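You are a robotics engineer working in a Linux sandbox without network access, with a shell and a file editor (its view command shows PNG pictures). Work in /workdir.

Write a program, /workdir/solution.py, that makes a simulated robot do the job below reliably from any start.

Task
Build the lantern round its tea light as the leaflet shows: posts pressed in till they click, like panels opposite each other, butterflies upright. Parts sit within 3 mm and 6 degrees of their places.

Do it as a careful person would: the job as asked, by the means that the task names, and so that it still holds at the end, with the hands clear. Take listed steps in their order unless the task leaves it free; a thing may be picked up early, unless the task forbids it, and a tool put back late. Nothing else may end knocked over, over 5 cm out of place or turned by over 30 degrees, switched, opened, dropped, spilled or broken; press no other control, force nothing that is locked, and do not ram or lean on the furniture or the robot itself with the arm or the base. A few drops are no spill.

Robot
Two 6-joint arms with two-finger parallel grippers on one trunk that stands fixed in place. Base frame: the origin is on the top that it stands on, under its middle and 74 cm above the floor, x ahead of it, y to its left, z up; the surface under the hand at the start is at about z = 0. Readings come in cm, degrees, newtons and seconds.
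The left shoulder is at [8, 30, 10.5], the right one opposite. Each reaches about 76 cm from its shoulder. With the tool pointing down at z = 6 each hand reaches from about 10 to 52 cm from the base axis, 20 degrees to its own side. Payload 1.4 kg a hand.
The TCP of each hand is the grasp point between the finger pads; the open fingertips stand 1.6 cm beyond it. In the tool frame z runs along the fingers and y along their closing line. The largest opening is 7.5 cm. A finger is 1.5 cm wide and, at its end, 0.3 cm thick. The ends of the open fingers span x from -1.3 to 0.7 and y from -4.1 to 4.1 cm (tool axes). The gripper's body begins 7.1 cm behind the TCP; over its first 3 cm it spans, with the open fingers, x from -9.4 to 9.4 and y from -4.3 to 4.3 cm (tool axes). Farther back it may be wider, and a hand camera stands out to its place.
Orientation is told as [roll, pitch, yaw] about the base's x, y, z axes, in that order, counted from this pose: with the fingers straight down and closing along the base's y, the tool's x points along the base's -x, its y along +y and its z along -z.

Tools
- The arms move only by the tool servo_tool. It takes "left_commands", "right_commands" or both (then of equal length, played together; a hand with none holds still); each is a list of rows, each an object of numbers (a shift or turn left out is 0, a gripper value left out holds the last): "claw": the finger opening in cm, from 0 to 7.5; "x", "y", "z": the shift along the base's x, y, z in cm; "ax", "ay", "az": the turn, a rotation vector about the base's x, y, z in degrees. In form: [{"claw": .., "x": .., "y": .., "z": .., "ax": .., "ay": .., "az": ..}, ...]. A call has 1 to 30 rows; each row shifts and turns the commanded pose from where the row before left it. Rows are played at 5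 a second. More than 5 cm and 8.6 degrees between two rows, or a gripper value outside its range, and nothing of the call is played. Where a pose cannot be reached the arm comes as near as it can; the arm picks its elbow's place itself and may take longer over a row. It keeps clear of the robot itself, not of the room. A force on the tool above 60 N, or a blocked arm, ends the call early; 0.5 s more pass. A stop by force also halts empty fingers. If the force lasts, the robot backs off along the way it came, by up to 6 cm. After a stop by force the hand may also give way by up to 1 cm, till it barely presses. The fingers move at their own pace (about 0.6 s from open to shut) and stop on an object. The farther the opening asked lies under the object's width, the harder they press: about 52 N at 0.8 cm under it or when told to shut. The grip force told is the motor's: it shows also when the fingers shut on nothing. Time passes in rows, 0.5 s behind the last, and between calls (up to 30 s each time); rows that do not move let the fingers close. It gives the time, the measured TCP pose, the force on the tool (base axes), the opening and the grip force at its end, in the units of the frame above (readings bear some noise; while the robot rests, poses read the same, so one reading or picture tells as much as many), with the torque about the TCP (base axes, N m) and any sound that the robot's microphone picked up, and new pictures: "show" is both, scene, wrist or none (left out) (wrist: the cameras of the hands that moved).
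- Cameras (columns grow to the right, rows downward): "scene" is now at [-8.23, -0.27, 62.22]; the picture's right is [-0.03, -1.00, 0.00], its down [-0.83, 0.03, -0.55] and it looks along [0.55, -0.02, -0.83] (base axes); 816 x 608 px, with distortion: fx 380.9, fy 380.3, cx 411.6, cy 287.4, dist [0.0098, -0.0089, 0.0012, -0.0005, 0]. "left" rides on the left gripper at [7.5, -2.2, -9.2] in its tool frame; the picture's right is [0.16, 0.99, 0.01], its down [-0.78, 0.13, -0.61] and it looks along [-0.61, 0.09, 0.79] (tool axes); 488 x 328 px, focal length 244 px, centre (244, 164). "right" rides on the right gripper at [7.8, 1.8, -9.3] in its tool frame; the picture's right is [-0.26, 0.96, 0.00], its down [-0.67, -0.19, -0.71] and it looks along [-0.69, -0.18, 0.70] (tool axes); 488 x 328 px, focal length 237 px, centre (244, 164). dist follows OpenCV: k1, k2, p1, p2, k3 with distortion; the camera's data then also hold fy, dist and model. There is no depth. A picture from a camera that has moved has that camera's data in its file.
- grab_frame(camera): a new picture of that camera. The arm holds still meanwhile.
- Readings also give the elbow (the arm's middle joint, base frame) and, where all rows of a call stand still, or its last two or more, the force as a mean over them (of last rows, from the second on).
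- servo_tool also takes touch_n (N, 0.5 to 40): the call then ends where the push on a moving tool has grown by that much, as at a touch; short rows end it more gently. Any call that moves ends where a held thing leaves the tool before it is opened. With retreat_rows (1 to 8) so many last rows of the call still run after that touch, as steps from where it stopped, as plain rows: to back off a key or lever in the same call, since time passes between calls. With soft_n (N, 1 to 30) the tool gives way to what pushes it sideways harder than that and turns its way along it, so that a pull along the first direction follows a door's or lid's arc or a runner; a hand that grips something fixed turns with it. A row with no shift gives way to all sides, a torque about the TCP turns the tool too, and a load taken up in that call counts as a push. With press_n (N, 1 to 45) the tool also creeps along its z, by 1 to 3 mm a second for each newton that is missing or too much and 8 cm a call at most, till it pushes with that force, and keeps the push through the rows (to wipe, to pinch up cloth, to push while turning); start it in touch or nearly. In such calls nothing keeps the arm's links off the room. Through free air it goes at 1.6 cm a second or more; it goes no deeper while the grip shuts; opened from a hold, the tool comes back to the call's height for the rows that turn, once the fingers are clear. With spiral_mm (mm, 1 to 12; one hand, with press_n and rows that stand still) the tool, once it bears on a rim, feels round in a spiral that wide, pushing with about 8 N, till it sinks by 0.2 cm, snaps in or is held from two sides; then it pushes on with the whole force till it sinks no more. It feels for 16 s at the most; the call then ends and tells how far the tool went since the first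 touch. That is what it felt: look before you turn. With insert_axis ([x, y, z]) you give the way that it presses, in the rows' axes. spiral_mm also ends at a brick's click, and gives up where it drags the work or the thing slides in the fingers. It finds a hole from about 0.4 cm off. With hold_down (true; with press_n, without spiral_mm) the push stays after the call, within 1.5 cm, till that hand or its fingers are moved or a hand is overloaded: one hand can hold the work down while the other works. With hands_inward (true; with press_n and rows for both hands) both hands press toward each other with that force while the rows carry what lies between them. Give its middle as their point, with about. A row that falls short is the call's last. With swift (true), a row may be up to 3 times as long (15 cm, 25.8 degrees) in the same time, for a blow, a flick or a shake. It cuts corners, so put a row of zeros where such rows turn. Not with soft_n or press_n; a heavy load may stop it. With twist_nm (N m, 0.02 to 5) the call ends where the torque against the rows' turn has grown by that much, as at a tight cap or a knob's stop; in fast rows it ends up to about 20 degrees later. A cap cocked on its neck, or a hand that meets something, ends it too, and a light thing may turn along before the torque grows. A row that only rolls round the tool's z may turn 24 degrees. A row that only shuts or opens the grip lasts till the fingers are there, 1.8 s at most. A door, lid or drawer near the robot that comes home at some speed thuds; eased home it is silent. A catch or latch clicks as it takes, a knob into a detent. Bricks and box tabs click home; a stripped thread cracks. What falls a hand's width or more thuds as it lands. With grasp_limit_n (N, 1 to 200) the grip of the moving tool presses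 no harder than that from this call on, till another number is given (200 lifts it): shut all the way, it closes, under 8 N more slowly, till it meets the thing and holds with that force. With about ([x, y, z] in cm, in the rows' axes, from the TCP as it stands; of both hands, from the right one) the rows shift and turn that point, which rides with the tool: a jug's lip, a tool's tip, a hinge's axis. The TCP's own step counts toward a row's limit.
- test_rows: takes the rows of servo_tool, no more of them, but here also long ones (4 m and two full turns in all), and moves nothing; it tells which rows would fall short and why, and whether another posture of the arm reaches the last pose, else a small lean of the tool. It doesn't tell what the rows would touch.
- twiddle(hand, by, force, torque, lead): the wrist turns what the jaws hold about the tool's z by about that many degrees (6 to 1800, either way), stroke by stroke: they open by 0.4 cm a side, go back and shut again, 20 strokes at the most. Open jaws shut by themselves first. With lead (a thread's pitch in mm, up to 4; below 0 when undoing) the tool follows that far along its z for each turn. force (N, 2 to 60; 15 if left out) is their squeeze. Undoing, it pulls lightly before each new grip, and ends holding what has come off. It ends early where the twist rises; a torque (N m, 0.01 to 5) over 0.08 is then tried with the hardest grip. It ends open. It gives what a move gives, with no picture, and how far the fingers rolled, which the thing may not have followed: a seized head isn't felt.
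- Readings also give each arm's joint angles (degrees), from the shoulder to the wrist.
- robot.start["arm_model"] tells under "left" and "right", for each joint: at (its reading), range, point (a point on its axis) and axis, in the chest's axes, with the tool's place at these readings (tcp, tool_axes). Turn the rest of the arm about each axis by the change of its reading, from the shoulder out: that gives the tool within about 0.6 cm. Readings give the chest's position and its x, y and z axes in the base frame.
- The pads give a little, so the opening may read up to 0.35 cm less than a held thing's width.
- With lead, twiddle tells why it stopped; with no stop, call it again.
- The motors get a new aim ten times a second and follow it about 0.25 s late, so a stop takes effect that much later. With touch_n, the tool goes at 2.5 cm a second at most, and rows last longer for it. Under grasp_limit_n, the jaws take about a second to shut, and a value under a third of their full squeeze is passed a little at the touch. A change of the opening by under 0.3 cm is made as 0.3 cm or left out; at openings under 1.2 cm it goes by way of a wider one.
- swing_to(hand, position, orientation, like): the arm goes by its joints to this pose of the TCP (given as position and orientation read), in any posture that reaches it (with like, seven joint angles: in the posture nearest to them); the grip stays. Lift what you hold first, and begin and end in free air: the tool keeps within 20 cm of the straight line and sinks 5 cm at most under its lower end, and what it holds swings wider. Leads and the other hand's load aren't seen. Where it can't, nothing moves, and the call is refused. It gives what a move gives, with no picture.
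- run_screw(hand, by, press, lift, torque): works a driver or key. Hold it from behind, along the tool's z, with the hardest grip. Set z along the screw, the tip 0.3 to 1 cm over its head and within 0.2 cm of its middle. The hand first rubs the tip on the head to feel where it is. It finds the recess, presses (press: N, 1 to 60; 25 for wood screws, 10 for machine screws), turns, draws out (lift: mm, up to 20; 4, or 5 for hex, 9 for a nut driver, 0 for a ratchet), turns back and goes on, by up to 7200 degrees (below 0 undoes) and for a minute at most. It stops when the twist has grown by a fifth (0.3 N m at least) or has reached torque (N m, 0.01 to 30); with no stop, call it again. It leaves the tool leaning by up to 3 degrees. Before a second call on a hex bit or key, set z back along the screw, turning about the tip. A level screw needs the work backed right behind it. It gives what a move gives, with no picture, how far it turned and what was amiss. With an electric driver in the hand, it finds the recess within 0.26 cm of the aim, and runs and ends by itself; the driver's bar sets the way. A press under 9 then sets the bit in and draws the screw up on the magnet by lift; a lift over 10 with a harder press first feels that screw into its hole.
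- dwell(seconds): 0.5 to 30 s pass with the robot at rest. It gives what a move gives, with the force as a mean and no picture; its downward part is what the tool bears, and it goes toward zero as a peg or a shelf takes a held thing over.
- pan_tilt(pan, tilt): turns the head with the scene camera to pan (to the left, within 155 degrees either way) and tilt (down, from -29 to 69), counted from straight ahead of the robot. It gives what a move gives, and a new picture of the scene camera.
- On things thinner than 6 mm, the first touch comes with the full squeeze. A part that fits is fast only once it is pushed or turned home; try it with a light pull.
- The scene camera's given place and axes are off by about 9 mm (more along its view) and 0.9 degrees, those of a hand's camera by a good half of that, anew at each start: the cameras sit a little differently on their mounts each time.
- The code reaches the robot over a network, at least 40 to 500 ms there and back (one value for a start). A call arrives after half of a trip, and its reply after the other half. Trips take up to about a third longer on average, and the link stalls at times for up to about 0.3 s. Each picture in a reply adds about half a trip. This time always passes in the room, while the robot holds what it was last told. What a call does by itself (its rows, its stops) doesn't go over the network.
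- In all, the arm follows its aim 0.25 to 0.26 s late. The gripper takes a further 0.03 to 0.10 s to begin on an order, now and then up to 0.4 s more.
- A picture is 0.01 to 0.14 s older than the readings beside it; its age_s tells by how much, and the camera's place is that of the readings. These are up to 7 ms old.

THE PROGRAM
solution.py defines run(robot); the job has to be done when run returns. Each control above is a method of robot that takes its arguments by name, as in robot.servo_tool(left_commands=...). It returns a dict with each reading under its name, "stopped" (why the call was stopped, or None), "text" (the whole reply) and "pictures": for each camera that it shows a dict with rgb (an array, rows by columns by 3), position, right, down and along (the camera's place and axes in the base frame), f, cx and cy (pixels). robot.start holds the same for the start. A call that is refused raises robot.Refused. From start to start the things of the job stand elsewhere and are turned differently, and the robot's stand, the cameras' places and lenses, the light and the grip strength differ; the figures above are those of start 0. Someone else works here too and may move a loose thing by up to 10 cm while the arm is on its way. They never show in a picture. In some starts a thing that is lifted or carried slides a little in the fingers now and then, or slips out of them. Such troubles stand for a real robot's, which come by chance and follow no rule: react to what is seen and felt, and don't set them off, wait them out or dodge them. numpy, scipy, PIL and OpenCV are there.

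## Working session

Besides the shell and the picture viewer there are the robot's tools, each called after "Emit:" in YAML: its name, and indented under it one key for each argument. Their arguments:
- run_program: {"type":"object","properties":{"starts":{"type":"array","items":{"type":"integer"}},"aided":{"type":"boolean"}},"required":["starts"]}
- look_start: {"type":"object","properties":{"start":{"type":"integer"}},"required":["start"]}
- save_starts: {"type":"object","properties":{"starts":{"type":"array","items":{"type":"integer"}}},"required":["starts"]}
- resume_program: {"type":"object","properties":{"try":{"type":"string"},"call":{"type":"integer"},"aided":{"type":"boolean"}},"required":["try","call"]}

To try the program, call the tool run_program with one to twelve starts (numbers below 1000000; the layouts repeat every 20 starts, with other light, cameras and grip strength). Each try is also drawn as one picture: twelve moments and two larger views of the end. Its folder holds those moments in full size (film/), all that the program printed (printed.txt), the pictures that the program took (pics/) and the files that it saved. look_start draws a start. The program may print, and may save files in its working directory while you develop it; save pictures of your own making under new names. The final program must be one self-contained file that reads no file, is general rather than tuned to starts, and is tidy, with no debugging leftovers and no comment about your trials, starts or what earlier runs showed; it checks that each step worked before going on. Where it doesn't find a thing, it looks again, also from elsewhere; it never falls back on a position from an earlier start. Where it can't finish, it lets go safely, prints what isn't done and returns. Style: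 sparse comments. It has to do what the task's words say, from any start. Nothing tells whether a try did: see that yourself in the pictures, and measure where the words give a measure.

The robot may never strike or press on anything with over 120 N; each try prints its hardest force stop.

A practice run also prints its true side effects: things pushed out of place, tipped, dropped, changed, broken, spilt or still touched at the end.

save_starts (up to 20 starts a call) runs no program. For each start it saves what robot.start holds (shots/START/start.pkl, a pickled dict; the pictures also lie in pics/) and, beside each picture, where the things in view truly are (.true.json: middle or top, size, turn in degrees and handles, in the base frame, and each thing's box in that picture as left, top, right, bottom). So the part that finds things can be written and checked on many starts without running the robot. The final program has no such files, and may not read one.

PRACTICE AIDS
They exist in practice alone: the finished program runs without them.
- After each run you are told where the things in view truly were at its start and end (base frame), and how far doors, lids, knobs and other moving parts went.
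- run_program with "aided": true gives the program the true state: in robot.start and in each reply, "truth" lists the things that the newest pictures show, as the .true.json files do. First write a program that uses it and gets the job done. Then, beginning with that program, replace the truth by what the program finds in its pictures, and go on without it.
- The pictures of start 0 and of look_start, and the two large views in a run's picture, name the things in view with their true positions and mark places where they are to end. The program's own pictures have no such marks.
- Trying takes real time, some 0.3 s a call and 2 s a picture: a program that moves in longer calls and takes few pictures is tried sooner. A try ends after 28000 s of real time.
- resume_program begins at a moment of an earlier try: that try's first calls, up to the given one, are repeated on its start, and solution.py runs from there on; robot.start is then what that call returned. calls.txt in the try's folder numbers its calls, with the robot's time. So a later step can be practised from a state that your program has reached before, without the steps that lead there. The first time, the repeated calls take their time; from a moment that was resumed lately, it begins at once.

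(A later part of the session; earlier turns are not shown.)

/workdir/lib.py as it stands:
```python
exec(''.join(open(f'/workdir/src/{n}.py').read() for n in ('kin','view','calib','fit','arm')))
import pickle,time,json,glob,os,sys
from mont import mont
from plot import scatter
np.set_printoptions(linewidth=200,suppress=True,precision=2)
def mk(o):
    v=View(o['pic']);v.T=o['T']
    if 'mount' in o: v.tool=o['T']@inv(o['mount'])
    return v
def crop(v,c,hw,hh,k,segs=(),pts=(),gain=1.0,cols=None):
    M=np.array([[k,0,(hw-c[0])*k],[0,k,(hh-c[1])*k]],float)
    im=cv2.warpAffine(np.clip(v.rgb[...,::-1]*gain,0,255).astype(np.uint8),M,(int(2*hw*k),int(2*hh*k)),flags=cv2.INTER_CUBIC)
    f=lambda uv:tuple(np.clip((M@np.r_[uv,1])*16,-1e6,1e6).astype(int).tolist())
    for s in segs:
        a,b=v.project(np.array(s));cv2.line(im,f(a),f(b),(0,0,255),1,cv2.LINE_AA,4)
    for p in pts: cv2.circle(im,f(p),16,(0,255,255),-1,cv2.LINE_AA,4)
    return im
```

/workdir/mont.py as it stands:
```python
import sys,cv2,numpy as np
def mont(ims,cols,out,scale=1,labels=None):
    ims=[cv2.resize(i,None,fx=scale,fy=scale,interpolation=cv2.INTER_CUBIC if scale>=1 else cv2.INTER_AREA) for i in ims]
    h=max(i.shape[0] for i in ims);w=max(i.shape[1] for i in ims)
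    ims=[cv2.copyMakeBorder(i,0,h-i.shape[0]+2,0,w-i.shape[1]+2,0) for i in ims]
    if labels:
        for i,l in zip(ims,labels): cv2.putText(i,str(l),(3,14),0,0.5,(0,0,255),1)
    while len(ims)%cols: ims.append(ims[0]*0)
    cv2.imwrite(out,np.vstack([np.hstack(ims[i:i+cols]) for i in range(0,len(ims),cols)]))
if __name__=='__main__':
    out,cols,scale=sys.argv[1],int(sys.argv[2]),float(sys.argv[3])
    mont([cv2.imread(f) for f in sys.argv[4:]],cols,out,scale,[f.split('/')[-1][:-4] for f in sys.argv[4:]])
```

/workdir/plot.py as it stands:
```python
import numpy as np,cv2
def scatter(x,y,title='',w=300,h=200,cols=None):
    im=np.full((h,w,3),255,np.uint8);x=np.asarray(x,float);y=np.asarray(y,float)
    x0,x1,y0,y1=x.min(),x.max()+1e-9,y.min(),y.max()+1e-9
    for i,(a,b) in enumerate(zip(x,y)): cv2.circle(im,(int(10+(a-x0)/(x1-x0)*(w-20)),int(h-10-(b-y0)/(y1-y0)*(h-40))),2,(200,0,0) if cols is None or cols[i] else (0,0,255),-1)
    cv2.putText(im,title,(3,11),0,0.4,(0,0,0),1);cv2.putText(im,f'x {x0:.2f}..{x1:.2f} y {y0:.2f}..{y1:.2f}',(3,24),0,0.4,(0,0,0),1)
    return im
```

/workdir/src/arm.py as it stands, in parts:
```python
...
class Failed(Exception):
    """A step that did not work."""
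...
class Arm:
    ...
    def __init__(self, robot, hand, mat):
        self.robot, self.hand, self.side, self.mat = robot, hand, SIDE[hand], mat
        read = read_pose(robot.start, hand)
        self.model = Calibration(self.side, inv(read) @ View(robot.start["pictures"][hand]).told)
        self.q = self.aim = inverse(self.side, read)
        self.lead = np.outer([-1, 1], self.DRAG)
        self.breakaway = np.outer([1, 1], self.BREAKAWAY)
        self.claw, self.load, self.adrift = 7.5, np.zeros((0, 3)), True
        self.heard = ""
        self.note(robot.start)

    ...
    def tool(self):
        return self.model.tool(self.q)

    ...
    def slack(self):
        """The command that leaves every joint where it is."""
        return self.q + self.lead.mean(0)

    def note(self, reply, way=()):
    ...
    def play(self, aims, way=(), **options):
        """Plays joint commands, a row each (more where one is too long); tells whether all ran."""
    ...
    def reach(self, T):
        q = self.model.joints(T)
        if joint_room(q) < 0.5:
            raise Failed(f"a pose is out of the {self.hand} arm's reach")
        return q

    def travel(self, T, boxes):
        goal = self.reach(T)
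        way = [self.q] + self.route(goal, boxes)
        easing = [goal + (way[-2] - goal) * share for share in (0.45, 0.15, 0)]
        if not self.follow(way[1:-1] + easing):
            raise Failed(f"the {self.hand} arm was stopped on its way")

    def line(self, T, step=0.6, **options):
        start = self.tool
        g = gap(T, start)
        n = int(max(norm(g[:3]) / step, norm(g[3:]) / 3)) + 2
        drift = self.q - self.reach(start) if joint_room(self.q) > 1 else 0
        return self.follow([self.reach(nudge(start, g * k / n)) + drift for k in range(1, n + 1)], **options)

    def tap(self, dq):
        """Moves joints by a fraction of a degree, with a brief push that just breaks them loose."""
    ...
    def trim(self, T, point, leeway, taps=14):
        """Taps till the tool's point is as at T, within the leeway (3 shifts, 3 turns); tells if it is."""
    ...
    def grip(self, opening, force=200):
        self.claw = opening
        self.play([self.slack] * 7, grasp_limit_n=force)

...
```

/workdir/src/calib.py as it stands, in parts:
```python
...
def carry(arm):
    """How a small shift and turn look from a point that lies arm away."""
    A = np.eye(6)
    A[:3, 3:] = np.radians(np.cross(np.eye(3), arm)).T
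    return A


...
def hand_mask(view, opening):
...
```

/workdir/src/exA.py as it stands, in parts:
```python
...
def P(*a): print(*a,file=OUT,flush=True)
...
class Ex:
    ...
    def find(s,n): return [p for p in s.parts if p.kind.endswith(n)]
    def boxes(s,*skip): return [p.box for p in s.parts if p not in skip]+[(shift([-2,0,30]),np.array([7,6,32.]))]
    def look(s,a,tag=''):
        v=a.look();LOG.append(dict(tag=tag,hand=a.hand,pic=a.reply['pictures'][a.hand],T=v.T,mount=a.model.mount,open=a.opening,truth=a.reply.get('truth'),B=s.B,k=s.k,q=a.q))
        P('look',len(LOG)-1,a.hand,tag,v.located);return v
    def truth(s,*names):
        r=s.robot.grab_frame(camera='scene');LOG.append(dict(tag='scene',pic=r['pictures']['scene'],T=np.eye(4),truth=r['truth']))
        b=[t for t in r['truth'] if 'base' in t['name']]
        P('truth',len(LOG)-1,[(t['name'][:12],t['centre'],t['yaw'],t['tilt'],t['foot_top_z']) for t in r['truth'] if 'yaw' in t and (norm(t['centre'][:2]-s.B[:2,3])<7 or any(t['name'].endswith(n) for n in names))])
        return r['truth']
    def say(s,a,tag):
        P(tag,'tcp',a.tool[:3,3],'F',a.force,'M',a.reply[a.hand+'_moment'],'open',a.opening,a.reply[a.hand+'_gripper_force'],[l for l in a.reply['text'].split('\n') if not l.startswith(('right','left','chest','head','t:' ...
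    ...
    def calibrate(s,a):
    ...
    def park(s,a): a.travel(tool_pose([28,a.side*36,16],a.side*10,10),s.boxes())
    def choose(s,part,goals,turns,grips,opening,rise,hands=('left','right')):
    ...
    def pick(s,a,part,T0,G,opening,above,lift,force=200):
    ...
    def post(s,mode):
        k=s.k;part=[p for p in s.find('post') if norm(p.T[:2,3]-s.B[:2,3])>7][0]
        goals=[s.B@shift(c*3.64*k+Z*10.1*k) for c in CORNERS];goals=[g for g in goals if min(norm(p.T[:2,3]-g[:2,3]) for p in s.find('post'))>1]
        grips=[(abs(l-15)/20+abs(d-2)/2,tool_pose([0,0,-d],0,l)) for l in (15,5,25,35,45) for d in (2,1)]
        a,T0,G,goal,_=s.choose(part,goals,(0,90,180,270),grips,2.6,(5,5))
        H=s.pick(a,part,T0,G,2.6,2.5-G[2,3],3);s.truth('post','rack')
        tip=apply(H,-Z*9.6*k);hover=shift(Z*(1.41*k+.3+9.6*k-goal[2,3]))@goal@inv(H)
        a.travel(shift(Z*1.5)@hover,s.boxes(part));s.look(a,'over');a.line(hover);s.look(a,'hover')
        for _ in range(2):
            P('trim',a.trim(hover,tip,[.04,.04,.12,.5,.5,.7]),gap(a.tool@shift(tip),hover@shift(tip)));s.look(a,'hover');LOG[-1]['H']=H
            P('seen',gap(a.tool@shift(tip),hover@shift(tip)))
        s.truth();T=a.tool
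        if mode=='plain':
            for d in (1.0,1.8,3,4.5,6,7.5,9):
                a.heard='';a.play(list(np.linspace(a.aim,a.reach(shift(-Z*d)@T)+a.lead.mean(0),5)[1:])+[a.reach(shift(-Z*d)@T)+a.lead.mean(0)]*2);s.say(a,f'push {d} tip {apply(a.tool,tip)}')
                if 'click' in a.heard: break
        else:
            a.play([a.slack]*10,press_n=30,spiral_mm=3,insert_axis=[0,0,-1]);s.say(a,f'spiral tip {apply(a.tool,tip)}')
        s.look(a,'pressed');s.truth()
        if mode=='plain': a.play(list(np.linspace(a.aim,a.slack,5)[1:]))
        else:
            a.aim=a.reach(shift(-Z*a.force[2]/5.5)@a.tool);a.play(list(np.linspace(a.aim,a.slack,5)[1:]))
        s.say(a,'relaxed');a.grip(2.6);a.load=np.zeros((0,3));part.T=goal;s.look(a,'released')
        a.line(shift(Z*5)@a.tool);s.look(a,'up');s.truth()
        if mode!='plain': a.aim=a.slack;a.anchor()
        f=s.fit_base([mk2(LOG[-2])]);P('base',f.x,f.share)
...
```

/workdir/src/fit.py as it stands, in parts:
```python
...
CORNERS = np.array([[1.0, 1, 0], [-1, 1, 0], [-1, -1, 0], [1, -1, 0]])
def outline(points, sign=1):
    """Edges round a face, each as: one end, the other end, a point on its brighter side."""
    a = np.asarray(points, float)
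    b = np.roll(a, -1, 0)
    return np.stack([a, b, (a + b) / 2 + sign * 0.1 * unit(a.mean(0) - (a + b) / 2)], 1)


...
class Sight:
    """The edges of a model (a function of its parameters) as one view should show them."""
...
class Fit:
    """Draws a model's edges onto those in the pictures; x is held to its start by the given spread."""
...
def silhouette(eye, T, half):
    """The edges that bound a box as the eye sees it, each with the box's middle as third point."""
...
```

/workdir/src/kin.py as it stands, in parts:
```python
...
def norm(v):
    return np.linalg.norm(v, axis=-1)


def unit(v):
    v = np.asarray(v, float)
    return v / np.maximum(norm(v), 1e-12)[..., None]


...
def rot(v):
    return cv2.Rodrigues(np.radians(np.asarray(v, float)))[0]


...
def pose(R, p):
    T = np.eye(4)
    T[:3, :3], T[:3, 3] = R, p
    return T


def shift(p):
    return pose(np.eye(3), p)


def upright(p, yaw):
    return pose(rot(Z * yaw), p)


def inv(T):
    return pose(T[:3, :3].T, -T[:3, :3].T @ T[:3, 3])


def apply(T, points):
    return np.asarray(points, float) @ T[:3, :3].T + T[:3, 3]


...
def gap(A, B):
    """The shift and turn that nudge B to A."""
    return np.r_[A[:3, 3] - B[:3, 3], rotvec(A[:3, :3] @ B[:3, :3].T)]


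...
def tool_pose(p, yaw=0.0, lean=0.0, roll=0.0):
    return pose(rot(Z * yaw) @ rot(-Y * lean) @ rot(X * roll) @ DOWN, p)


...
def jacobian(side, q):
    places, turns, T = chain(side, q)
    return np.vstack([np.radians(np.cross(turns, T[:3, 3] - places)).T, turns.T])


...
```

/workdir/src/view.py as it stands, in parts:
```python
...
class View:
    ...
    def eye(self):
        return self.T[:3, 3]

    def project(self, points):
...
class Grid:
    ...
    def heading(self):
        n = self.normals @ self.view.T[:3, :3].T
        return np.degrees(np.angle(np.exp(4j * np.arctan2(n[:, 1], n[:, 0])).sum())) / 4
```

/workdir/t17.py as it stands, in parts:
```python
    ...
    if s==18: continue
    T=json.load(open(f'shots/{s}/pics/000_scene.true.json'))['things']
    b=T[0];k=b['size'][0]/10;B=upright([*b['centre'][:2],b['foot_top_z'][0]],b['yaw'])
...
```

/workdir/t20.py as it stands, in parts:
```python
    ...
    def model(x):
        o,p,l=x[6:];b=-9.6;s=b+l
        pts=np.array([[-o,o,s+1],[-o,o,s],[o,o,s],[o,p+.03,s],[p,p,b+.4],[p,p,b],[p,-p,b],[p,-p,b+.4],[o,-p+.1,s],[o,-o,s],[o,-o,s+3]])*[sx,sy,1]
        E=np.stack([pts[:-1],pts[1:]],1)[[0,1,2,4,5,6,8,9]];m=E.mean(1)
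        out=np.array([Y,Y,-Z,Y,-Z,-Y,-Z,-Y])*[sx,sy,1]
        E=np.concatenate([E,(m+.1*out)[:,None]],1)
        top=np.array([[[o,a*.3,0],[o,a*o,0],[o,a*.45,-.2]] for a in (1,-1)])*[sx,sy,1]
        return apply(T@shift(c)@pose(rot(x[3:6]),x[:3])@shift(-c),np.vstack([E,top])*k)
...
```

View /workdir/v/a.png

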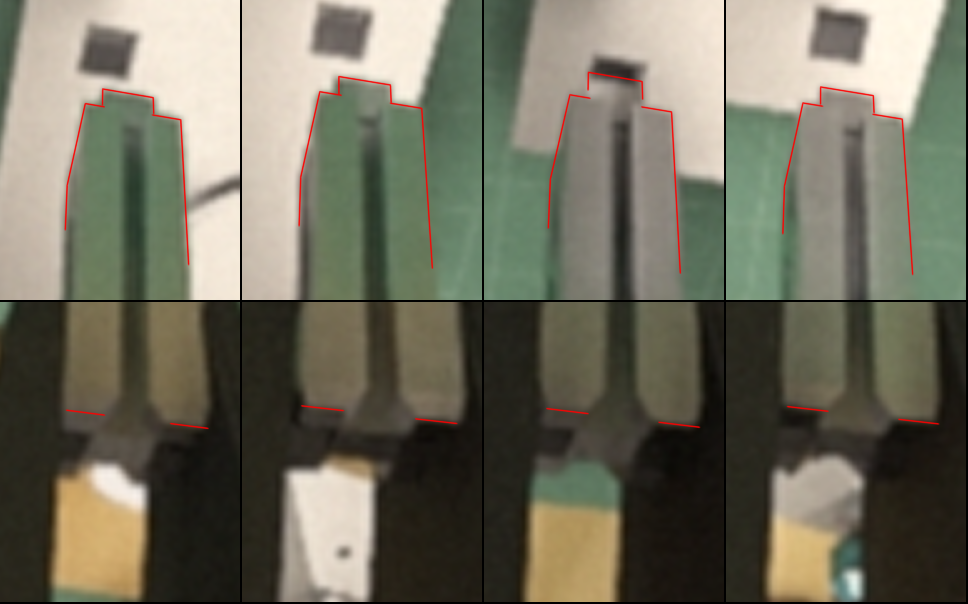

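```bash
cd /workdir && python3 - <<'EOF'
s=open('src/arm.py').read()
s=s.replace("        return self.q + self.lead.mean(0)\n","        return self.q + self.lead.mean(0) + self.strain\n").replace('        self.heard = ""\n','        self.heard, self.strain = "", np.zeros(6)\n')
open('src/arm.py','w').write(s)
EOF
cat > src/m2.py <<'EOF'
def flush(H):
    z=unit(H[:3,2]*[1,0,1]);y=Y*np.sign(H[1,1]);return pose(np.array([np.cross(y,z),y,z]).T,H[:3,3]*[1,0,1])
def held_post(v,H,k):
    T=v.tool@H;e=apply(inv(T),v.eye);sx,sy=np.sign(e[:2]);c=apply(inv(H),[0,0,.5])
    o,p,b,s=.648,.36,-9.6,-8.71
    pts=np.array([[-o,o,s],[o,o,s],[o,p+.03,s],[p,p,b+.4],[p,p,b],[p,-p,b],[p,-p,b+.4],[o,-p+.1,s],[o,-o,s],[o,-o,s+2]])*[sx,sy,1]
    E=np.stack([pts[:-1],pts[1:]],1)[[0,1,3,4,5,7,8]]
    E=np.concatenate([E,(E.mean(1)+.1*np.array([Y,-Z,Y,-Z,-Y,-Z,-Y])*[sx,sy,1])[:,None]],1)
    E=np.vstack([E,np.array([[[o,a*.3,0],[o,a*o,0],[o,a*.45,-.2]] for a in (1,-1)])*[sx,sy,1]])*k
    M=lambda x:shift(c)@pose(rot(x[3:6]),x[:3])@shift(-c)
    f=Fit([Sight(v,lambda x:apply(T@M(x),E),v.pale,masked=False)],np.zeros(6),[.1,.04,.1,.4,1.5,.5],(4,3,2,1.5,1.5))
    P('held',f.x,f.share);return H@M(f.x)
def rebase(s,v,extra):
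    bx=[p.box for p in s.parts if p is not s.base and p.T[2,3]>5]+extra
    f=Fit([Sight(v,base_edges,v.pale,lambda x:[(T,h+.1) for T,h in bx])],np.r_[s.B[:2,3],heading(s.B),s.k],[.3,.3,2,.002],(4,2,1.5,1.5))
    if f.share>.5: s.B=upright([*f.x[:2],0],f.x[2])
    else: P('base lost',f.share)
def pecks(s,n,rng):
    k=s.k;part=[p for p in s.find('post') if norm(p.T[:2,3]-s.B[:2,3])>7][0]
    goals=[s.B@shift(c*3.64*k+Z*10.1*k) for c in CORNERS];goals=[g for g in goals if min(norm(p.T[:2,3]-g[:2,3]) for p in s.find('post'))>1]
    grips=[(abs(l-20)/20+abs(d-3)/2,tool_pose([0,0,-d],0,l)@shift([.25,0,-.5])) for l in (20,10,30,40) for d in (3,2)]
    a,T0,G,goal,_=s.choose(part,goals,(0,90,180,270),grips,2.6,(5.5,5.5));rel=inv(s.B)@goal;rel[2,3]=(1.41+9.6)*k
    H=flush(s.pick(a,part,T0,G,2.6,2.5-G[2,3],3));foot=shift(-Z*9.6*k)
    T=s.B@rel@inv(H);p=apply(s.B@rel,-Z*9*k);ray=p-(T@a.model.mount)[:3,3];spot=apply(s.B,np.sign(rel[:3,3])*[3.55,1.7,1.41]*k)
    Ti=shift(spot+ray*3/ray[2]-p)@T
    a.travel(Ti,s.boxes(part));v=s.look(a,'inspect');H=held_post(v,H,k)
    def see():
        v=s.look(a,'peck');rebase(s,v,[(v.tool@H@shift(-Z*part.half[2]),part.half)]);LOG.pop();return gap(inv(s.B@rel@foot)@a.tool@H@foot,np.eye(4))
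    see();a.line(shift(Z*.5)@s.B@rel@inv(H))
    for i in range(n):
        off=np.r_[rng.uniform(-.08,.08,2),0]*(i<n-3)
        for _ in range(3):
            J=carry(a.tool[:3,:3]@(H@foot)[:3,3])@jacobian(a.side,a.q);d=J[:3,1]/J[2,1]
            hover=shift(d*.2)@s.B@rel@shift(off)@inv(H);q0=a.q
            a.trim(hover,(H@foot)[:3,3],[.03,.03,.1,.4,.4,.5]);e0=see()
            if norm(e0[:2]-off[:2]-(s.B@rel)[:3,:2].T@d*e0[2])<.05: break
        base=a.slack;q0=a.q.copy();dq=(e0[2]+.3)/-J[2,1]+1.3;E=np.eye(6)[1]
        a.play([base+E*x for x in (1.2,*np.linspace(1.2,dq,4)[1:],dq,dq)]);e1=see();txt=''
        if e1[2]>-.15 and i%2:
            a.strain=E*1.5
            for j in range(5):
                J=(carry(a.tool[:3,:3]@(H@foot)[:3,3])@jacobian(a.side,a.q))[:2,3:5];m=((s.B@rel@foot)[:2,3]-(a.tool@H@foot)[:2,3])
                a.tap(np.r_[0,0,0,np.linalg.solve(J,m),0]);e2=see();txt+=f' > {(e2[:3]*10).round(1)}'
                if e2[2]<-.15: break
            a.strain=E*0
        P('PECK',(e0[:3]*10).round(1),(e1[:3]*10).round(1),e1[3:].round(1),a.force[2].round(),'snap' in a.heard,txt)
        if 'snap' in a.heard or (i>=n-3 and e1[2]<-.15): break
        a.play([a.slack,base-E*1.5,base-E*1.1,base-E*1.0]);e=see()
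        if e[2]<.05: a.line(shift(Z*(.3-e[2]))@a.tool);see()
        if i%6==5:
            a.line(shift(Z*1)@a.tool);a.line(Ti);H=held_post(s.look(a,'inspect'),H,k);a.line(shift(Z*.5)@s.B@rel@inv(H));see()
    e=see();T=a.tool
    if e[2]<-.15:
        for d in (1.5,2.5,3.5,4.5,6,7.5,9):
            a.play(list(np.linspace(a.aim,a.reach(shift(-Z*d)@T)+a.lead.mean(0),4)[1:])+[a.reach(shift(-Z*d)@T)+a.lead.mean(0)]*2);s.say(a,f'push {d}')
            if 'snap' in a.heard: break
    P('pressed',see());a.heard=''
    a.play(list(np.linspace(a.aim,a.slack,5)[1:]));a.grip(2.6);a.load=np.zeros((0,3));part.T=goal
    a.line(shift(Z*5.5)@a.tool);s.truth()
def main(s):
    s.calibrate(s.arms['right']);s.park(s.arms['right'])
    s.calibrate(s.arms['left']);rng=np.random.default_rng(0)
    for m in range(3): pecks(s,12,rng)
EOF
cat src/kin.py src/view.py src/calib.py src/fit.py src/arm.py src/exA.py src/m2.py > solution.py; python3 -c "import solution"
```

```text
(no output)
```

Emit:
run_program:
  starts: [0,9]
  aided: true

```text
start 0: the program ran to its end; ended at 843 s after 625 calls; force stops 0; side effects: the hand isn't clear of ln post; picture: runs/008_start0/film.png
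truly, at the start (base frame, cm): square lantern base middle [24.5, -2.5, 0.9], turned -96.0 degrees; teal butterfly panel middle [23.9, 19.4, 5.1], turned -92.0 degrees; purple flower panel middle [27.9, 19.3, 5.1], turned -92.0 degrees; teal butterfly panel middle [32.1, 19.2, 5.1], turned -92.0 degrees; purple flower panel middle [36.1, 19.0, 5.1], turned -92.0 degrees; white wax tea light middle [24.7, -16.5, 1.8], turned 24.0 degrees; lantern roof middle [31.1, -28.0, 3.7], turned -120.0 degrees; grooved post middle [23.6, 12.6, 5.1], turned 153.0 degrees; grooved post middle [27.6, 12.4, 5.1], turned 121.0 degrees; grooved post middle [31.6, 12.3, 5.1], turned -52.0 degrees; grooved post middle [35.7, 12.2, 5.1], turned -61.0 degrees; roof board middle [28.1, -21.5, 0.5], turned -102.0 degrees; panel rack middle [29.8, 16.9, 1.1], turned -92.0 degrees; lantern leaflet middle [57.0, -8.5, 13.1], turned -94.0 degrees; pink napkin middle [27.9, -54.4, 1.5], its own corners [[23.9, -57.2, 0.0], [19.1, -50.8, 0.0], [25.0, -43.2, 0.0], [38.3, -63.8, 0.0]], 32% lying open
truly, at the end (base frame, cm): square lantern base middle [24.7, -2.8, 0.9], turned -95.0 degrees; teal butterfly panel middle [23.9, 19.4, 5.1], turned -92.0 degrees; purple flower panel middle [27.9, 19.3, 5.1], turned -92.0 degrees; teal butterfly panel middle [32.1, 19.2, 5.1], turned -92.0 degrees; purple flower panel middle [36.1, 19.0, 5.1], turned -92.0 degrees; white wax tea light middle [24.7, -16.5, 1.8], turned 24.0 degrees; lantern roof middle [31.1, -28.0, 3.7], turned -120.0 degrees; grooved post middle [21.4, 1.2, 5.2], turned 84.0 degrees; grooved post middle [28.6, 0.5, 5.2], turned 85.0 degrees; grooved post middle [20.7, -6.0, 5.2], turned -5.0 degrees; grooved post middle [35.7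, 12.2, 5.1], turned -61.0 degrees; roof board middle [28.1, -21.5, 0.5], turned -102.0 degrees; pink napkin middle [27.9, -54.4, 1.5], its own corners [[23.9, -57.2, 0.0], [19.1, -50.8, 0.0], [25.0, -43.2, 0.0], [38.3, -63.8, 0.0]], 32% lying open; panel rack middle [29.8, 16.9, 1.1], turned -92.0 degrees; lantern leaflet middle [57.0, -8.5, 13.1], turned -94.0 degrees

start 9: the program ran to its end; ended at 311 s after 219 calls; force stops 0; side effects: the hand isn't clear of ln post; picture: runs/008_start9/film.png
truly, at the start (base frame, cm): square lantern base middle [26.3, -6.1, 0.4], turned -13.0 degrees; teal butterfly panel middle [27.8, 15.9, 4.8], turned -107.0 degrees; purple flower panel middle [31.8, 14.7, 4.8], turned -107.0 degrees; teal butterfly panel middle [35.9, 13.5, 4.8], turned -107.0 degrees; purple flower panel middle [39.9, 12.3, 4.8], turned -107.0 degrees; white wax tea light middle [27.1, -25.8, 1.4], turned 37.0 degrees; lantern roof middle [35.6, -21.8, 3.4], turned -171.0 degrees; grooved post middle [25.5, 9.1, 4.8], turned 19.0 degrees; grooved post middle [29.5, 7.9, 4.8], turned 106.0 degrees; grooved post middle [33.6, 6.7, 4.8], turned -149.0 degrees; grooved post middle [37.6, 5.5, 4.8], turned -152.0 degrees; roof board middle [30.0, -22.5, 0.0], turned -91.0 degrees; panel rack middle [32.9, 11.9, 0.5], turned -107.0 degrees; lantern leaflet middle [55.1, 4.9, 11.9], turned -89.0 degrees; pink napkin middle [30.0, -57.4, 0.9], its own corners [[26.0, -60.2, -0.6], [21.2, -53.7, -0.6], [27.2, -46.1, -0.6], [40.3, -66.9, -0.6]], 32% lying open
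truly, at the end (base frame, cm): square lantern base middle [26.3, -6.1, 0.4], turned -13.0 degrees; teal butterfly panel middle [27.8, 15.9, 4.8], turned -107.0 degrees; purple flower panel middle [31.9, 14.7, 4.8], turned -107.0 degrees; teal butterfly panel middle [35.9, 13.5, 4.8], turned -107.0 degrees; purple flower panel middle [39.9, 12.3, 4.8], turned -107.0 degrees; white wax tea light middle [27.1, -25.8, 1.4], turned 37.0 degrees; lantern roof middle [35.6, -21.8, 3.4], turned -171.0 degrees; grooved post middle [23.4, -1.6, 4.9], turned -13.0 degrees; grooved post middle [29.5, 7.9, 4.8], turned 106.0 degrees; grooved post middle [33.6, 6.7, 4.8], turned -149.0 degrees; grooved post middle [37.6, 5.4, 4.8], turned -152.0 degrees; panel rack middle [32.9, 11.9, 0.5], turned -107.0 degrees; lantern leaflet middle [55.1, 4.9, 11.9], turned -89.0 degrees; roof board middle [30.0, -22.5, 0.0], turned -91.0 degrees

    ~~~~^^^^^^^^^^^
  File "solution.py", line 989, in main
    for m in range(3): pecks(s,12,rng)
                       ~~~~~^^^^^^^^^^
  File "solution.py", line 949, in pecks
    H=flush(s.pick(a,part,T0,G,2.6,2.5-G[2,3],3));foot=shift(-Z*9.6*k)
            ~~~~~~^^^^^^^^^^^^^^^^^^^^^^^^^^^^^^
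  File "solution.py", line 874, in pick
    a.travel(shift(Z*above)@T,s.boxes());s.look(a,'pre')
    ~~~~~~~~^^^^^^^^^^^^^^^^^^^^^^^^^^^^
  File "solution.py", line 756, in travel
    raise Failed(f"the {self.hand} arm was stopped on its way")
<run_path>.Failed: the right arm was stopped on its way
```

```bash
cd /workdir && for s in 0 9; do grep -E '^(PECK|held|push|pressed|choose|base|Trace|look.*False)' runs/008_start$s/out.txt | cut -c1-200 | sed 's/tcp \[[^]]*\]//'; done
```

```text
base [ 25.04  -2.86 -95.45   1.  ] 0.9934782608695653 [24.5 -2.5] -96.00000000000001
base [ 23.05  -2.75 -95.45   1.  ] 0.9941520467836257 [24.5 -2.5] -96.00000000000001
choose grooved post 1.52 left [-0.41  0.   -1.62] 20.0 [ 69.86  49.62  42.22  90.97 109.42  92.6 ] [ 64.94  27.76  78.9   92.87  96.11 157.22]
held [ 0.06  0.    0.12  0.02 -0.93 -0.01] 0.8157894736842105
PECK [-0.4  1.6  2. ] [ 0.   0.  -5.1] [-1.1  0.6  0.6] 0.0 False 
PECK [-0.7 -0.3  2. ] [ 0.1 -0.1 -4.5] [-0.7  0.8  0.3] -0.0 False 
PECK [1.1 0.8 1.7] [ 0.1 -0.  -5.8] [-0.8  1.   0.2] -0.0 False 
PECK [0.8 0.8 2.6] [ 0.1 -0.1 -4.5] [-0.9  1.2  0. ] 0.0 False 
PECK [1.  0.5 2.4] [ 0.1 -0.1 -4.3] [-0.9  1.1 -0.5] -1.0 False 
PECK [ 1.  -1.   2.6] [ 0.6 -1.3  0.8] [-0.5  0.7 -0.2] 0.0 False  > [ 0.6 -1.3  0.8] > [ 0.7 -1.2  0.8] > [ 0.1 -0.  -3.7]
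held [-0.01 -0.01  0.01 -0.08 -0.03 -0.02] 0.8421052631578947
PECK [ 1.1 -0.4  2.3] [ 0.1 -0.2 -3. ] [-0.4  0.8 -0.5] -1.0 False 
PECK [ 0.8 -0.6  1.3] [ 0.1 -0.2 -4.6] [-0.6  1.   0.3] -0.0 False 
PECK [1.3 0.6 2.3] [ 0.2 -0.2 -2.2] [-0.4  0.7  0.4] 0.0 False 
PECK [0.  0.3 2.2] [ 0.  -0.2 -2.3] [-0.4  0.7 -0.2] 0.0 False 
push 1.5  F [ 0.48 -0.26  4.71] M [0.15, 0.07, -0.04] open 1.25 52.2 []
push 2.5  F [ 1.33 -0.14 11.78] M [0.4, 0.2, -0.02] open 1.25 51.9 ['heard: snap']
pressed [-0.11  0.03 -0.87  0.12  0.   -0.36]
choose grooved post 1.82 left [-0.47  0.   -2.69] 30.0 [ 66.36  30.6   79.32  45.15 106.28  27.2 ] [ 60.42  16.37  98.    52.68 116.7   58.13]
held [ 0.04  0.    0.04  0.01 -1.54 -0.02] 0.45454545454545453
PECK [1.2 0.7 2.1] [ 1.1  0.7 -0.6] [0.5 0.1 0.2] -0.0 False 
PECK [ 0.1 -0.2  2. ] [ 0.4  0.5 -3. ] [ 0.6  0.5 -0.1] 1.0 False 
PECK [ 0.7 -0.5  2. ] [ 0.4  0.4 -2.4] [0.5 0.4 0.2] -0.0 False 
PECK [1.  0.3 1.2] [ 0.8  0.5 -1.9] [ 0.6  0.3 -0.2] -1.0 False 
PECK [ 0.1 -0.5  2.3] [ 0.4  0.1 -2.6] [0.5 0.4 0.2] 1.0 False 
PECK [ 0.1 -0.7  1.5] [ 0.3 -0.  -2.2] [ 0.5  0.4 -0.2] -0.0 False 
held [-0.   -0.01  0.03 -0.08  0.05 -0.02] 0.36363636363636365
PECK [-0.2  0.   2.1] [ 0.2  0.4 -0.7] [0.3 0.4 0.3] -1.0 False 
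PECK [ 0.  -1.   2.6] [ 0.3  0.4 -3.5] [0.8 0.4 0.1] -1.0 False 
PECK [-0.2  0.5  1.8] [ 0.4  0.4 -2.5] [0.6 0.3 0.4] -1.0 False 
PECK [ 0.3 -0.4  1.6] [ 0.3  0.4 -2.8] [ 0.8  0.3 -0. ] -0.0 False 
push 1.5  F [ 0.4  -1.14  4.82] M [0.11, 0.13, 0.0] open 1.26 51.7 []
push 2.5  F [-0.53 -1.23 10.28] M [0.21, 0.26, -0.06] open 1.26 51.9 ['heard: snap']
pressed [-0.05  0.02 -0.91  0.08 -0.41  0.39]
choose grooved post 2.04 left [-0.33  0.   -2.55] 10.0 None [ 57.05   3.99 110.82  74.66  94.17 148.49]
held [-0.02  0.03  0.03  0.23  0.04 -0.06] 0.7105263157894737
PECK [0.4 0.  2.7] [-0.2 -0.1 -1.3] [ 0.1  0.9 -0. ] -0.0 False 
PECK [ 0.7 -0.5  1.8] [-0.1 -0.3 -1.1] [-0.2  1.2  0. ] 0.0 False  > [ 0.2  0.3 -3. ]
PECK [0.4 0.6 1.9] [-0.   0.4 -1.5] [-0.3  1.8 -0.2] 0.0 False 
PECK [0.3 0.2 2.1] [-0.3 -0.  -1.2] [-0.4  1.8  0.2] 0.0 False  > [-0.1  0.  -1.2] > [ 0.1  0.2 -3. ]
PECK [-0.1  0.7  3.4] [ 0.   0.7 -3.2] [-1.   1.6 -0.1] -1.0 False 
PECK [0.8 0.2 2.6] [ 0.1 -0.2 -0.7] [-0.4  1.7 -0.1] -1.0 False  > [ 0.4  0.3 -1.2] > [-0.   0.2 -3.4]
held [-0.   -0.01  0.01 -0.17 -0.22  0.  ] 0.868421052631579
PECK [ 1.4 -2.3  2.3] [ 0.9 -2.6 -0.2] [-0.6  0.6 -0.1] 1.0 False 
PECK [ 0.3 -0.4  2. ] [-0.  -0.3 -1.1] [-0.2  0.9  0. ] 0.0 False  > [ 0.2  0.1 -2.3]
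PECK [0.7 0.7 2.6] [ 0.2  0.4 -2.6] [-0.2  1.   0.1] -1.0 False 
PECK [0.5 0.5 2.4] [ 0.2  0.2 -3.3] [-0.3  1.1  0.1] -1.0 False 
push 1.5  F [ 0.79 -2.67  5.71] M [0.02, 0.05, 0.0] open 1.26 51.9 ['heard: snap']
pressed [-0.08 -0.   -0.97 -0.21  1.01 -0.07]
base [ 26.13  -6.24 -13.87   1.04] 0.9934782608695653 [26.3 -6.1] -13.0
base [ 26.16  -6.24 -13.78   1.04] 0.9953271028037384 [26.3 -6.1] -13.0
choose grooved post 1.8 left [-0.47  0.   -2.69] 30.0 [ 67.83  24.08  87.21  47.38 110.04  41.24] [ 66.23  10.23 104.2   58.98 117.19  73.79]
held [ 0.01  0.   -0.    0.01 -1.41 -0.01] 0.8333333333333334
PECK [1.8 0.3 2.7] [ 1.3  0.7 -3.8] [ 0.7  0.7 -0.1] -0.0 False 
PECK [-0.5 -1.4  1.9] [-0.8 -1.  -0. ] [0.3 0.2 0.4] 2.0 False  > [-0.8 -1.  -0. ] > [-0.8 -0.9 -0. ] > [-0.7 -0.9 -0.1] > [-0.7 -0.9 -0. ] > [-0.6 -0.9 -0.1]
PECK [0.8 0.5 2.4] [ 1.3  0.8 -2.8] [ 0.9  0.3 -0. ] -1.0 False 
PECK [ 0.1 -0.2  1.9] [-0.2  0.3 -0.1] [0.4 0.4 0.1] 2.0 False  > [-0.3  0.3 -0.1] > [-0.2  0.3 -0.1] > [-0.2  0.2 -0.1] > [-0.1  0.2 -0.1] > [-0.1  0.2 -0.1]
PECK [0.7 0.5 1.6] [ 1.3  0.8 -3.5] [1.  0.3 0.1] -1.0 False 
PECK [ 0.9 -1.6  1.7] [ 0.6 -1.2  0.1] [0.2 0.3 0.1] 2.0 False  > [ 0.6 -1.2  0.1] > [ 0.7 -1.2  0.1] > [ 0.6 -1.2  0.1] > [ 0.6 -1.2  0.1] > [ 0.6 -1.2  0.1]
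held [-0.   -0.01  0.02 -0.06  0.61 -0.02] 0.7380952380952381
PECK [ 0.9 -1.   1.9] [ 0.6  0.4 -4. ] [ 1.1  0.3 -0.4] -1.0 False 
PECK [ 0.7 -0.9  2. ] [ 0.5  0.4 -3.5] [1.2 0.4 0.4] -0.0 False 
PECK [ 1.  -0.3  2.3] [ 0.6  0.6 -4.9] [1.3 0.6 0.4] -1.0 False 
PECK [ 0.1 -0.9  2.1] [ 0.6  0.6 -3.9] [1.2 0.5 0.5] -0.0 False 
push 1.5  F [-0.47  0.04  3.24] M [0.07, 0.07, 0.03] open 1.33 55.3 []
push 2.5  F [-1.47 -0.07 10.81] M [0.12, 0.12, 0.01] open 1.33 54.6 []
push 3.5  F [-3.09  1.96 16.23] M [0.18, 0.18, 0.07] open 1.33 55.0 []
push 4.5  F [-4.28  3.03 20.64] M [0.28, 0.27, 0.09] open 1.33 55.2 []
push 6  F [-5.66  5.15 27.  ] M [0.39, 0.5, 0.18] open 1.33 55.5 ['heard: snap']
pressed [ 0.22  0.01 -0.98 -0.02 -2.14 -0.62]
choose grooved post 2.14 right [-0.47  0.   -2.69] 30.0 [ 62.28  25.62  85.3   46.93 109.17  38.68] [ 47.29 -17.88 132.46  38.13  73.77 -29.85]
Traceback (most recent call last):
```

```bash
cd /workdir && cat > t21.py <<'EOF'
from lib import *
np.set_printoptions(precision=3)
P=print
src=open('src/m2.py').read();exec(src[:src.index('def rebase')].replace("return H@M(f.x)","return apply(T@M(f.x),E),apply(T,E)"))
cr=[]
for s,n in ((9,0),(0,1)):
    L=pickle.load(open(f'runs/008_start{s}/log.pkl','rb'))
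    I=[i for i,o in enumerate(L) if o['tag']=='lifted'][n]
    for i in [i for i,o in enumerate(L) if o['tag']=='inspect' and i>I][:2]:
        v=mk(L[i]);H=flush(L[I]['H']);k=L[i]['k'];E,E0=held_post(v,H,k)
        cr.append(crop(v,v.project(apply(v.tool@H,-Z*8.6)),24,34,5,E[:,:2]))
    def base_edges(x):
        cx,cy,yaw,half,h,pitch,sock=x
        e=[outline(CORNERS*half+Z*h)]+[outline(CORNERS*sock+c*pitch+Z*h,-1) for c in CORNERS]
        return apply(upright([cx,cy,0],yaw),np.vstack(e))
    for h,o0 in (('right',1),('left',5)):
        vs=[mk(o) for o in L[o0:o0+3]]
        for v in vs: v.hand=hand_mask(v,7.5)
        x={(9,'right'):[26.13,-6.24,-13.87],(9,'left'):[26.16,-6.24,-13.78],(0,'right'):[25.04,-2.86,-95.45],(0,'left'):[23.05,-2.75,-95.45]}[s,h]
        f=Fit([Sight(v,base_edges,v.pale) for v in vs],np.r_[x,np.array([5,1.41,3.64,.39])*k],[1,1,5,.3,.3,.3,.1],(3,2,1.5));print(s,h,k,f.x[3:],f.x[3:]/f.x[3]*5)
mont(cr,4,'v/a.png')
for s in range(20):
    if s==18: continue
    T=json.load(open(f'shots/{s}/pics/000_scene.true.json'))['things']
    print(s,[[t['size'] for t in T if t['name'].endswith(n)][:1] for n in ('base','post','panel','roof','light','rack')])
EOF
python3 t21.py
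```

```text
held [ 0.006  0.004 -0.     0.008 -1.415 -0.013] 0.8333333333333334
held [ 0.032 -0.011  0.02  -0.059 -0.468 -0.023] 0.7380952380952381
9 right 1.042235863575441 [5.196 1.501 3.788 0.415] [5.    1.444 3.645 0.399]
9 left 1.042235863575441 [5.212 1.474 3.792 0.405] [5.    1.414 3.637 0.389]
held [ 0.04   0.004  0.036  0.005 -1.54  -0.021] 0.45454545454545453
held [ 0.046 -0.007  0.065 -0.075 -1.304 -0.02 ] 0.36363636363636365
0 right 0.9963410162657378 [4.973 1.419 3.621 0.394] [5.    1.427 3.641 0.396]
0 left 0.9963410162657378 [4.984 1.407 3.626 0.384] [5.    1.412 3.638 0.385]
0 [[[9.9, 9.9, 1.9]], [[1.3, 1.3, 9.5]], [[6.6, 0.2, 8.2]], [[9.3, 9.3, 5.3]], [[3.6, 3.6, 1.5]], [[13.4, 16.8, 2.2]]]
1 [[[9.9, 9.9, 1.9]], [[1.3, 1.3, 9.5]], [[6.6, 0.2, 8.2]], [[9.4, 9.4, 5.3]], [[3.6, 3.6, 1.5]], [[13.4, 16.8, 2.2]]]
2 [[[9.8, 9.8, 1.9]], [[1.3, 1.3, 9.4]], [[6.5, 0.2, 8.1]], [[9.2, 9.2, 5.3]], [[3.6, 3.6, 1.5]], [[13.1, 16.5, 2.2]]]
3 [[[10.0, 10.0, 1.9]], [[1.3, 1.3, 9.6]], [[6.6, 0.2, 8.3]], [[9.4, 9.4, 5.4]], [[3.7, 3.7, 1.5]], [[13.5, 16.9, 2.2]]]
4 [[[10.0, 10.0, 1.9]], [[1.3, 1.3, 9.6]], [[6.6, 0.2, 8.2]], [[9.4, 9.4, 5.4]], [[3.6, 3.6, 1.5]], [[13.4, 16.9, 2.2]]]
5 [[[9.6, 9.6, 1.9]], [[1.3, 1.3, 9.3]], [[6.4, 0.2, 8.0]], [[9.1, 9.1, 5.2]], [[3.5, 3.5, 1.4]], [[13.0, 16.3, 2.1]]]
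6 [[[9.6, 9.6, 1.9]], [[1.3, 1.3, 9.3]], [[6.4, 0.2, 8.0]], [[9.1, 9.1, 5.2]], [[3.5, 3.5, 1.4]], [[13.0, 16.3, 2.1]]]
7 [[[9.7, 9.7, 1.9]], [[1.3, 1.3, 9.3]], [[6.4, 0.2, 8.0]], [[9.1, 9.1, 5.2]], [[3.5, 3.5, 1.5]], [[13.1, 16.4, 2.2]]]
8 [[[10.1, 10.1, 1.9]], [[1.4, 1.4, 9.7]], [[6.7, 0.2, 8.3]], [[9.5, 9.5, 5.4]], [[3.7, 3.7, 1.5]], [[13.6, 17.1, 2.3]]]
9 [[[10.4, 10.4, 2.0]], [[1.4, 1.4, 10.0]], [[6.9, 0.2, 8.6]], [[9.8, 9.8, 5.6]], [[3.8, 3.8, 1.6]], [[14.0, 17.6, 2.3]]]
10 [[[9.6, 9.6, 1.9]], [[1.3, 1.3, 9.3]], [[6.4, 0.2, 8.0]], [[9.1, 9.1, 5.2]], [[3.5, 3.5, 1.4]], [[13.0, 16.3, 2.1]]]
11 [[[10.1, 10.1, 2.0]], [[1.4, 1.4, 9.8]], [[6.7, 0.2, 8.4]], [[9.6, 9.6, 5.5]], [[3.7, 3.7, 1.5]], [[13.7, 17.2, 2.3]]]
12 [[[10.1, 10.1, 1.9]], [[1.4, 1.4, 9.7]], [[6.7, 0.2, 8.4]], [[9.5, 9.5, 5.5]], [[3.7, 3.7, 1.5]], [[13.6, 17.1, 2.3]]]
13 [[[9.7, 9.7, 1.9]], [[1.3, 1.3, 9.3]], [[6.4, 0.2, 8.0]], [[9.2, 9.2, 5.2]], [[3.6, 3.6, 1.5]], [[13.1, 16.4, 2.2]]]
14 [[[10.0, 10.0, 1.9]], [[1.3, 1.3, 9.6]], [[6.6, 0.2, 8.3]], [[9.4, 9.4, 5.4]], [[3.6, 3.6, 1.5]], [[13.4, 16.9, 2.2]]]
15 [[[9.9, 9.9, 1.9]], [[1.3, 1.3, 9.5]], [[6.5, 0.2, 8.2]], [[9.3, 9.3, 5.3]], [[3.6, 3.6, 1.5]], [[13.3, 16.7, 2.2]]]
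16 [[[9.9, 9.9, 1.9]], [[1.3, 1.3, 9.5]], [[6.5, 0.2, 8.2]], [[9.3, 9.3, 5.3]], [[3.6, 3.6, 1.5]], [[13.3, 16.7, 2.2]]]
17 [[[10.3, 10.3, 2.0]], [[1.4, 1.4, 9.9]], [[6.8, 0.2, 8.5]], [[9.7, 9.7, 5.5]], [[3.8, 3.8, 1.5]], [[13.9, 17.4, 2.3]]]
19 [[[9.7, 9.7, 1.9]], [[1.3, 1.3, 9.4]], [[6.4, 0.2, 8.1]], [[9.2, 9.2, 5.2]], [[3.6, 3.6, 1.5]], [[13.1, 16.5, 2.2]]]
```

View /workdir/v/a.png

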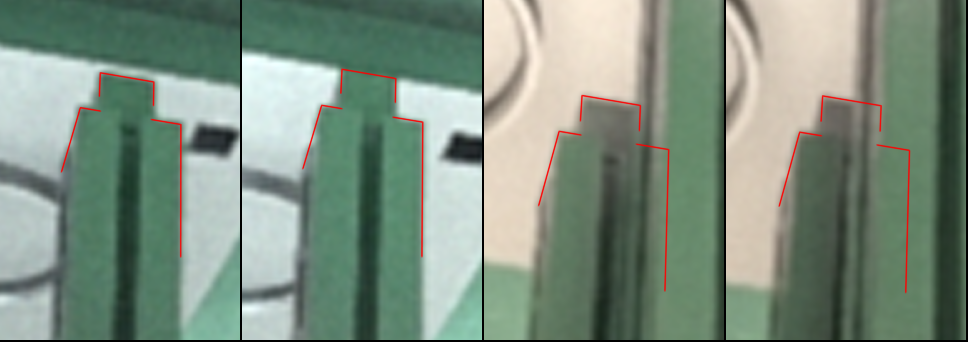

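```bash
cd /workdir && python3 - <<'EOF'
s=open('src/m2.py').read()
s=s[:s.index('def main')]
s=s.replace("pecks(s,n,rng)","pecks(s,n,rng)").replace("*(i<n-3)","*(i>1)").replace("(i>=n-3 and e1[2]<-.15)","e1[2]<-.15").replace("and i%2:","and 0:").replace("e0[2]+.3","e0[2]+.4")
s=s.replace("    H=flush(s.pick(","    use(s,a);H=flush(s.pick(").replace("p=apply(s.B@rel,-Z*9*k)","p=apply(s.B@rel,-Z*9.6*k)")
s+='''
def use(s,a):
    if getattr(s,'busy',a) is not a: s.park(s.busy)
    s.busy=a
def feat(v,kind):
    c=v.colour;return (c[...,1]+c[...,2])/2-1.3*c[...,0] if 'teal' in kind else (c[...,0]+c[...,2])/2-1.15*c[...,1]
def held_panel(v,H,part):
    T=v.tool@H;c=apply(inv(H),[0,0,.5]);E=silhouette(apply(inv(T),v.eye),shift(-Z*part.half[2]),part.half)
    M=lambda x:shift(c)@pose(rot(x[3:6]),x[:3])@shift(-c)
    f=Fit([Sight(v,lambda x:apply(T@M(x),E),feat(v,part.kind))],np.zeros(6),[.1,.04,.1,.4,2,.5],(5,4,3,2,1.5,1.5))
    P('held',f.x,f.share,np.sqrt(np.diag(f.cover)));return H@M(f.x)
def panel(s,kind,sides,rng):
    k=s.k;part=[p for p in s.find('panel') if norm(p.T[:2,3]-s.B[:2,3])>7 and kind in p.kind][0];part.half=np.array([3.3,.1,4.125])*k
    goals=[s.B@upright([0,0,0],90*i)@shift(np.array([0,3.64,9.66])*k) for i in sides]
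    grips=[(abs(l-20)/15+abs(d-2.5)/2+abs(x)/2,shift([x,0,-d])@tool_pose([0,0,0],0,l)@shift([.25,0,-.5])) for l in (20,10,30,40,50) for d in (2.5,3.5,1.5) for x in (0,1)]
    a,T0,G,goal,_=s.choose(part,goals,(0,180),grips,1.6,(5,9.5));rel=inv(s.B)@goal;rel[2,3]=(10.12+8.25)*k
    use(s,a);H=flush(s.pick(a,part,T0,G,1.6,2.5-G[2,3],2.5));foot=shift(-Z*8.25*k);s.truth('panel')
    a.travel(shift(Z*1.2)@s.B@rel@inv(H),s.boxes(part));v=s.look(a,'pinspect');LOG[-1]['H']=H;LOG[-1]['kind']=kind;H=held_panel(v,H,part)
    def see(keep=False):
        v=s.look(a,'ppeck');rebase(s,v,[(v.tool@H@shift(-Z*part.half[2]),part.half)]);LOG[-1]['H']=H
        if not keep: LOG.pop()
        return gap(inv(s.B@rel@foot)@a.tool@H@foot,np.eye(4))
    see();a.line(shift(Z*.5)@s.B@rel@inv(H));n=6
    for i in range(n):
        off=np.r_[rng.uniform(-.15,.15,2),0]*(i<3)
        for _ in range(3):
            hover=shift(Z*.25)@s.B@rel@shift(off)@inv(H)
            a.trim(hover,(H@foot)[:3,3],[.04,.04,.1,.4,.4,.4]);e0=see()
            if norm(e0[:2]-off[:2])<.07: break
        J=carry(a.tool[:3,:3]@(H@foot)[:3,3])@jacobian(a.side,a.q)
        base=a.slack;dq=(e0[2]+.8)/-J[2,1]+1.3;E=np.eye(6)[1]
        a.play([base+E*x for x in (1.2,*np.linspace(1.2,dq,5)[1:],dq,dq)]);e1=see(True)
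        P('PECK',(e0[:3]*10).round(1),e0[3:].round(1),(e1[:3]*10).round(1),e1[3:].round(1),a.force[2].round(),s.B[:2,3],round(heading(s.B),1))
        if i>=3 and e1[2]<-.5: break
        a.play([a.slack,base-E*1.5,base-E*1.2,base-E*1.2]);e=see()
        if e[2]<.1: a.line(shift(Z*(.4-e[2]))@a.tool)
        H=held_panel(s.look(a),H,part);LOG.pop()
    s.truth()
    if e1[2]>-.5: raise Failed('no entry')
    for z in (2.5,4,5.5,7,8.4*k,9.3*k):
        a.line(shift(-Z*z)@s.B@rel@inv(H));P('down',z,gap(inv(s.B@rel@foot)@a.tool@H@foot,np.eye(4)),a.force)
        if (a.tool@H)[2,3]>rel[2,3]-z+.8: break
    P('seat',see(True));s.truth()
    a.heard='';a.grip(1.2);s.say(a,'released');a.load=np.zeros((0,3));part.T=goal
    a.line(shift(Z*6)@a.tool);s.look(a,'pafter');s.truth()
def tea(s):
    k=s.k;part=s.find('tea light')[0];goal=s.B@shift(Z*2.91*k)
    grips=[(abs(l-5)/10,shift([0,0,-.85*k])@tool_pose([0,0,0],0,l)@shift([.1,0,-1.6])) for l in (5,15,25)]
    a,T0,G,goal,_=s.choose(part,[shift(Z*.5)@goal],range(0,360,30),grips,5.5,(4,4),('right',));goal=shift(-Z*.5)@goal
    use(s,a);H=flush(s.pick(a,part,T0,G,5.5,3,2,8));s.truth('light')
    T=goal@inv(H);a.travel(shift(Z*2)@T,s.boxes(part));s.look(a,'tover');a.line(shift(Z*.8)@T);s.look(a,'t')
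    a.trim(shift(Z*.8)@T,np.zeros(3),[.04,.04,.15,1,1,2]);s.look(a,'t');s.truth();a.line(shift(-Z*.3)@T);s.look(a,'t');s.say(a,f'tea down {gap(a.tool,T)}');s.truth()
    a.grip(4.6);a.load=np.zeros((0,3));part.T=goal;a.line(shift(Z*5)@a.tool);s.look(a,'tafter');s.truth()
def roof(s):
    k=s.k;part=s.find('roof')[0];goal=s.B@shift(Z*15.5*k)
    grips=[(abs(l-15)/10,shift([0,0,-.95*k])@tool_pose([0,0,0],0,l)@shift([.25,0,-.7])) for l in (15,5,25,35)]
    a,T0,G,goal,_=s.choose(part,[goal],range(0,360,90),grips,4,(4,2),('right',))
    use(s,a);H=flush(s.pick(a,part,T0,G,4,3.5,3));s.truth('roof')
    T=goal@inv(H);a.travel(shift(Z*1.5)@T,s.boxes(part));s.look(a,'rover');a.line(shift(Z*.4)@T);s.look(a,'r')
    a.trim(shift(Z*.4)@T,np.zeros(3),[.04,.04,.15,.5,.5,.5]);s.look(a,'r');s.truth()
    for z in (.4,1,1.6): a.line(shift(-Z*z)@T);s.look(a,'r');s.say(a,f'roof down {gap(a.tool,T)}');s.truth()
    a.grip(3.5);a.load=np.zeros((0,3));part.T=goal;a.line(shift(Z*3)@a.tool);s.look(a,'rafter');s.truth()
def main(s):
    s.calibrate(s.arms['right']);s.busy=s.arms['right'];tea(s)
    use(s,s.arms['left']);s.calibrate(s.arms['left']);rng=np.random.default_rng(0)
    for m in range(4): pecks(s,8,rng)
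    P('POSTS DONE',s.busy.reply['t'])
    for kind,i in (('teal',0),('teal',2),('purple',1),('purple',3)): panel(s,kind,[i],rng)
    roof(s);s.park(s.busy)
'''
open('src/m3.py','w').write(s)
EOF
cat src/kin.py src/view.py src/calib.py src/fit.py src/arm.py src/exA.py src/m3.py > solution.py; python3 -c "import solution"
```

```text
(no output)
```

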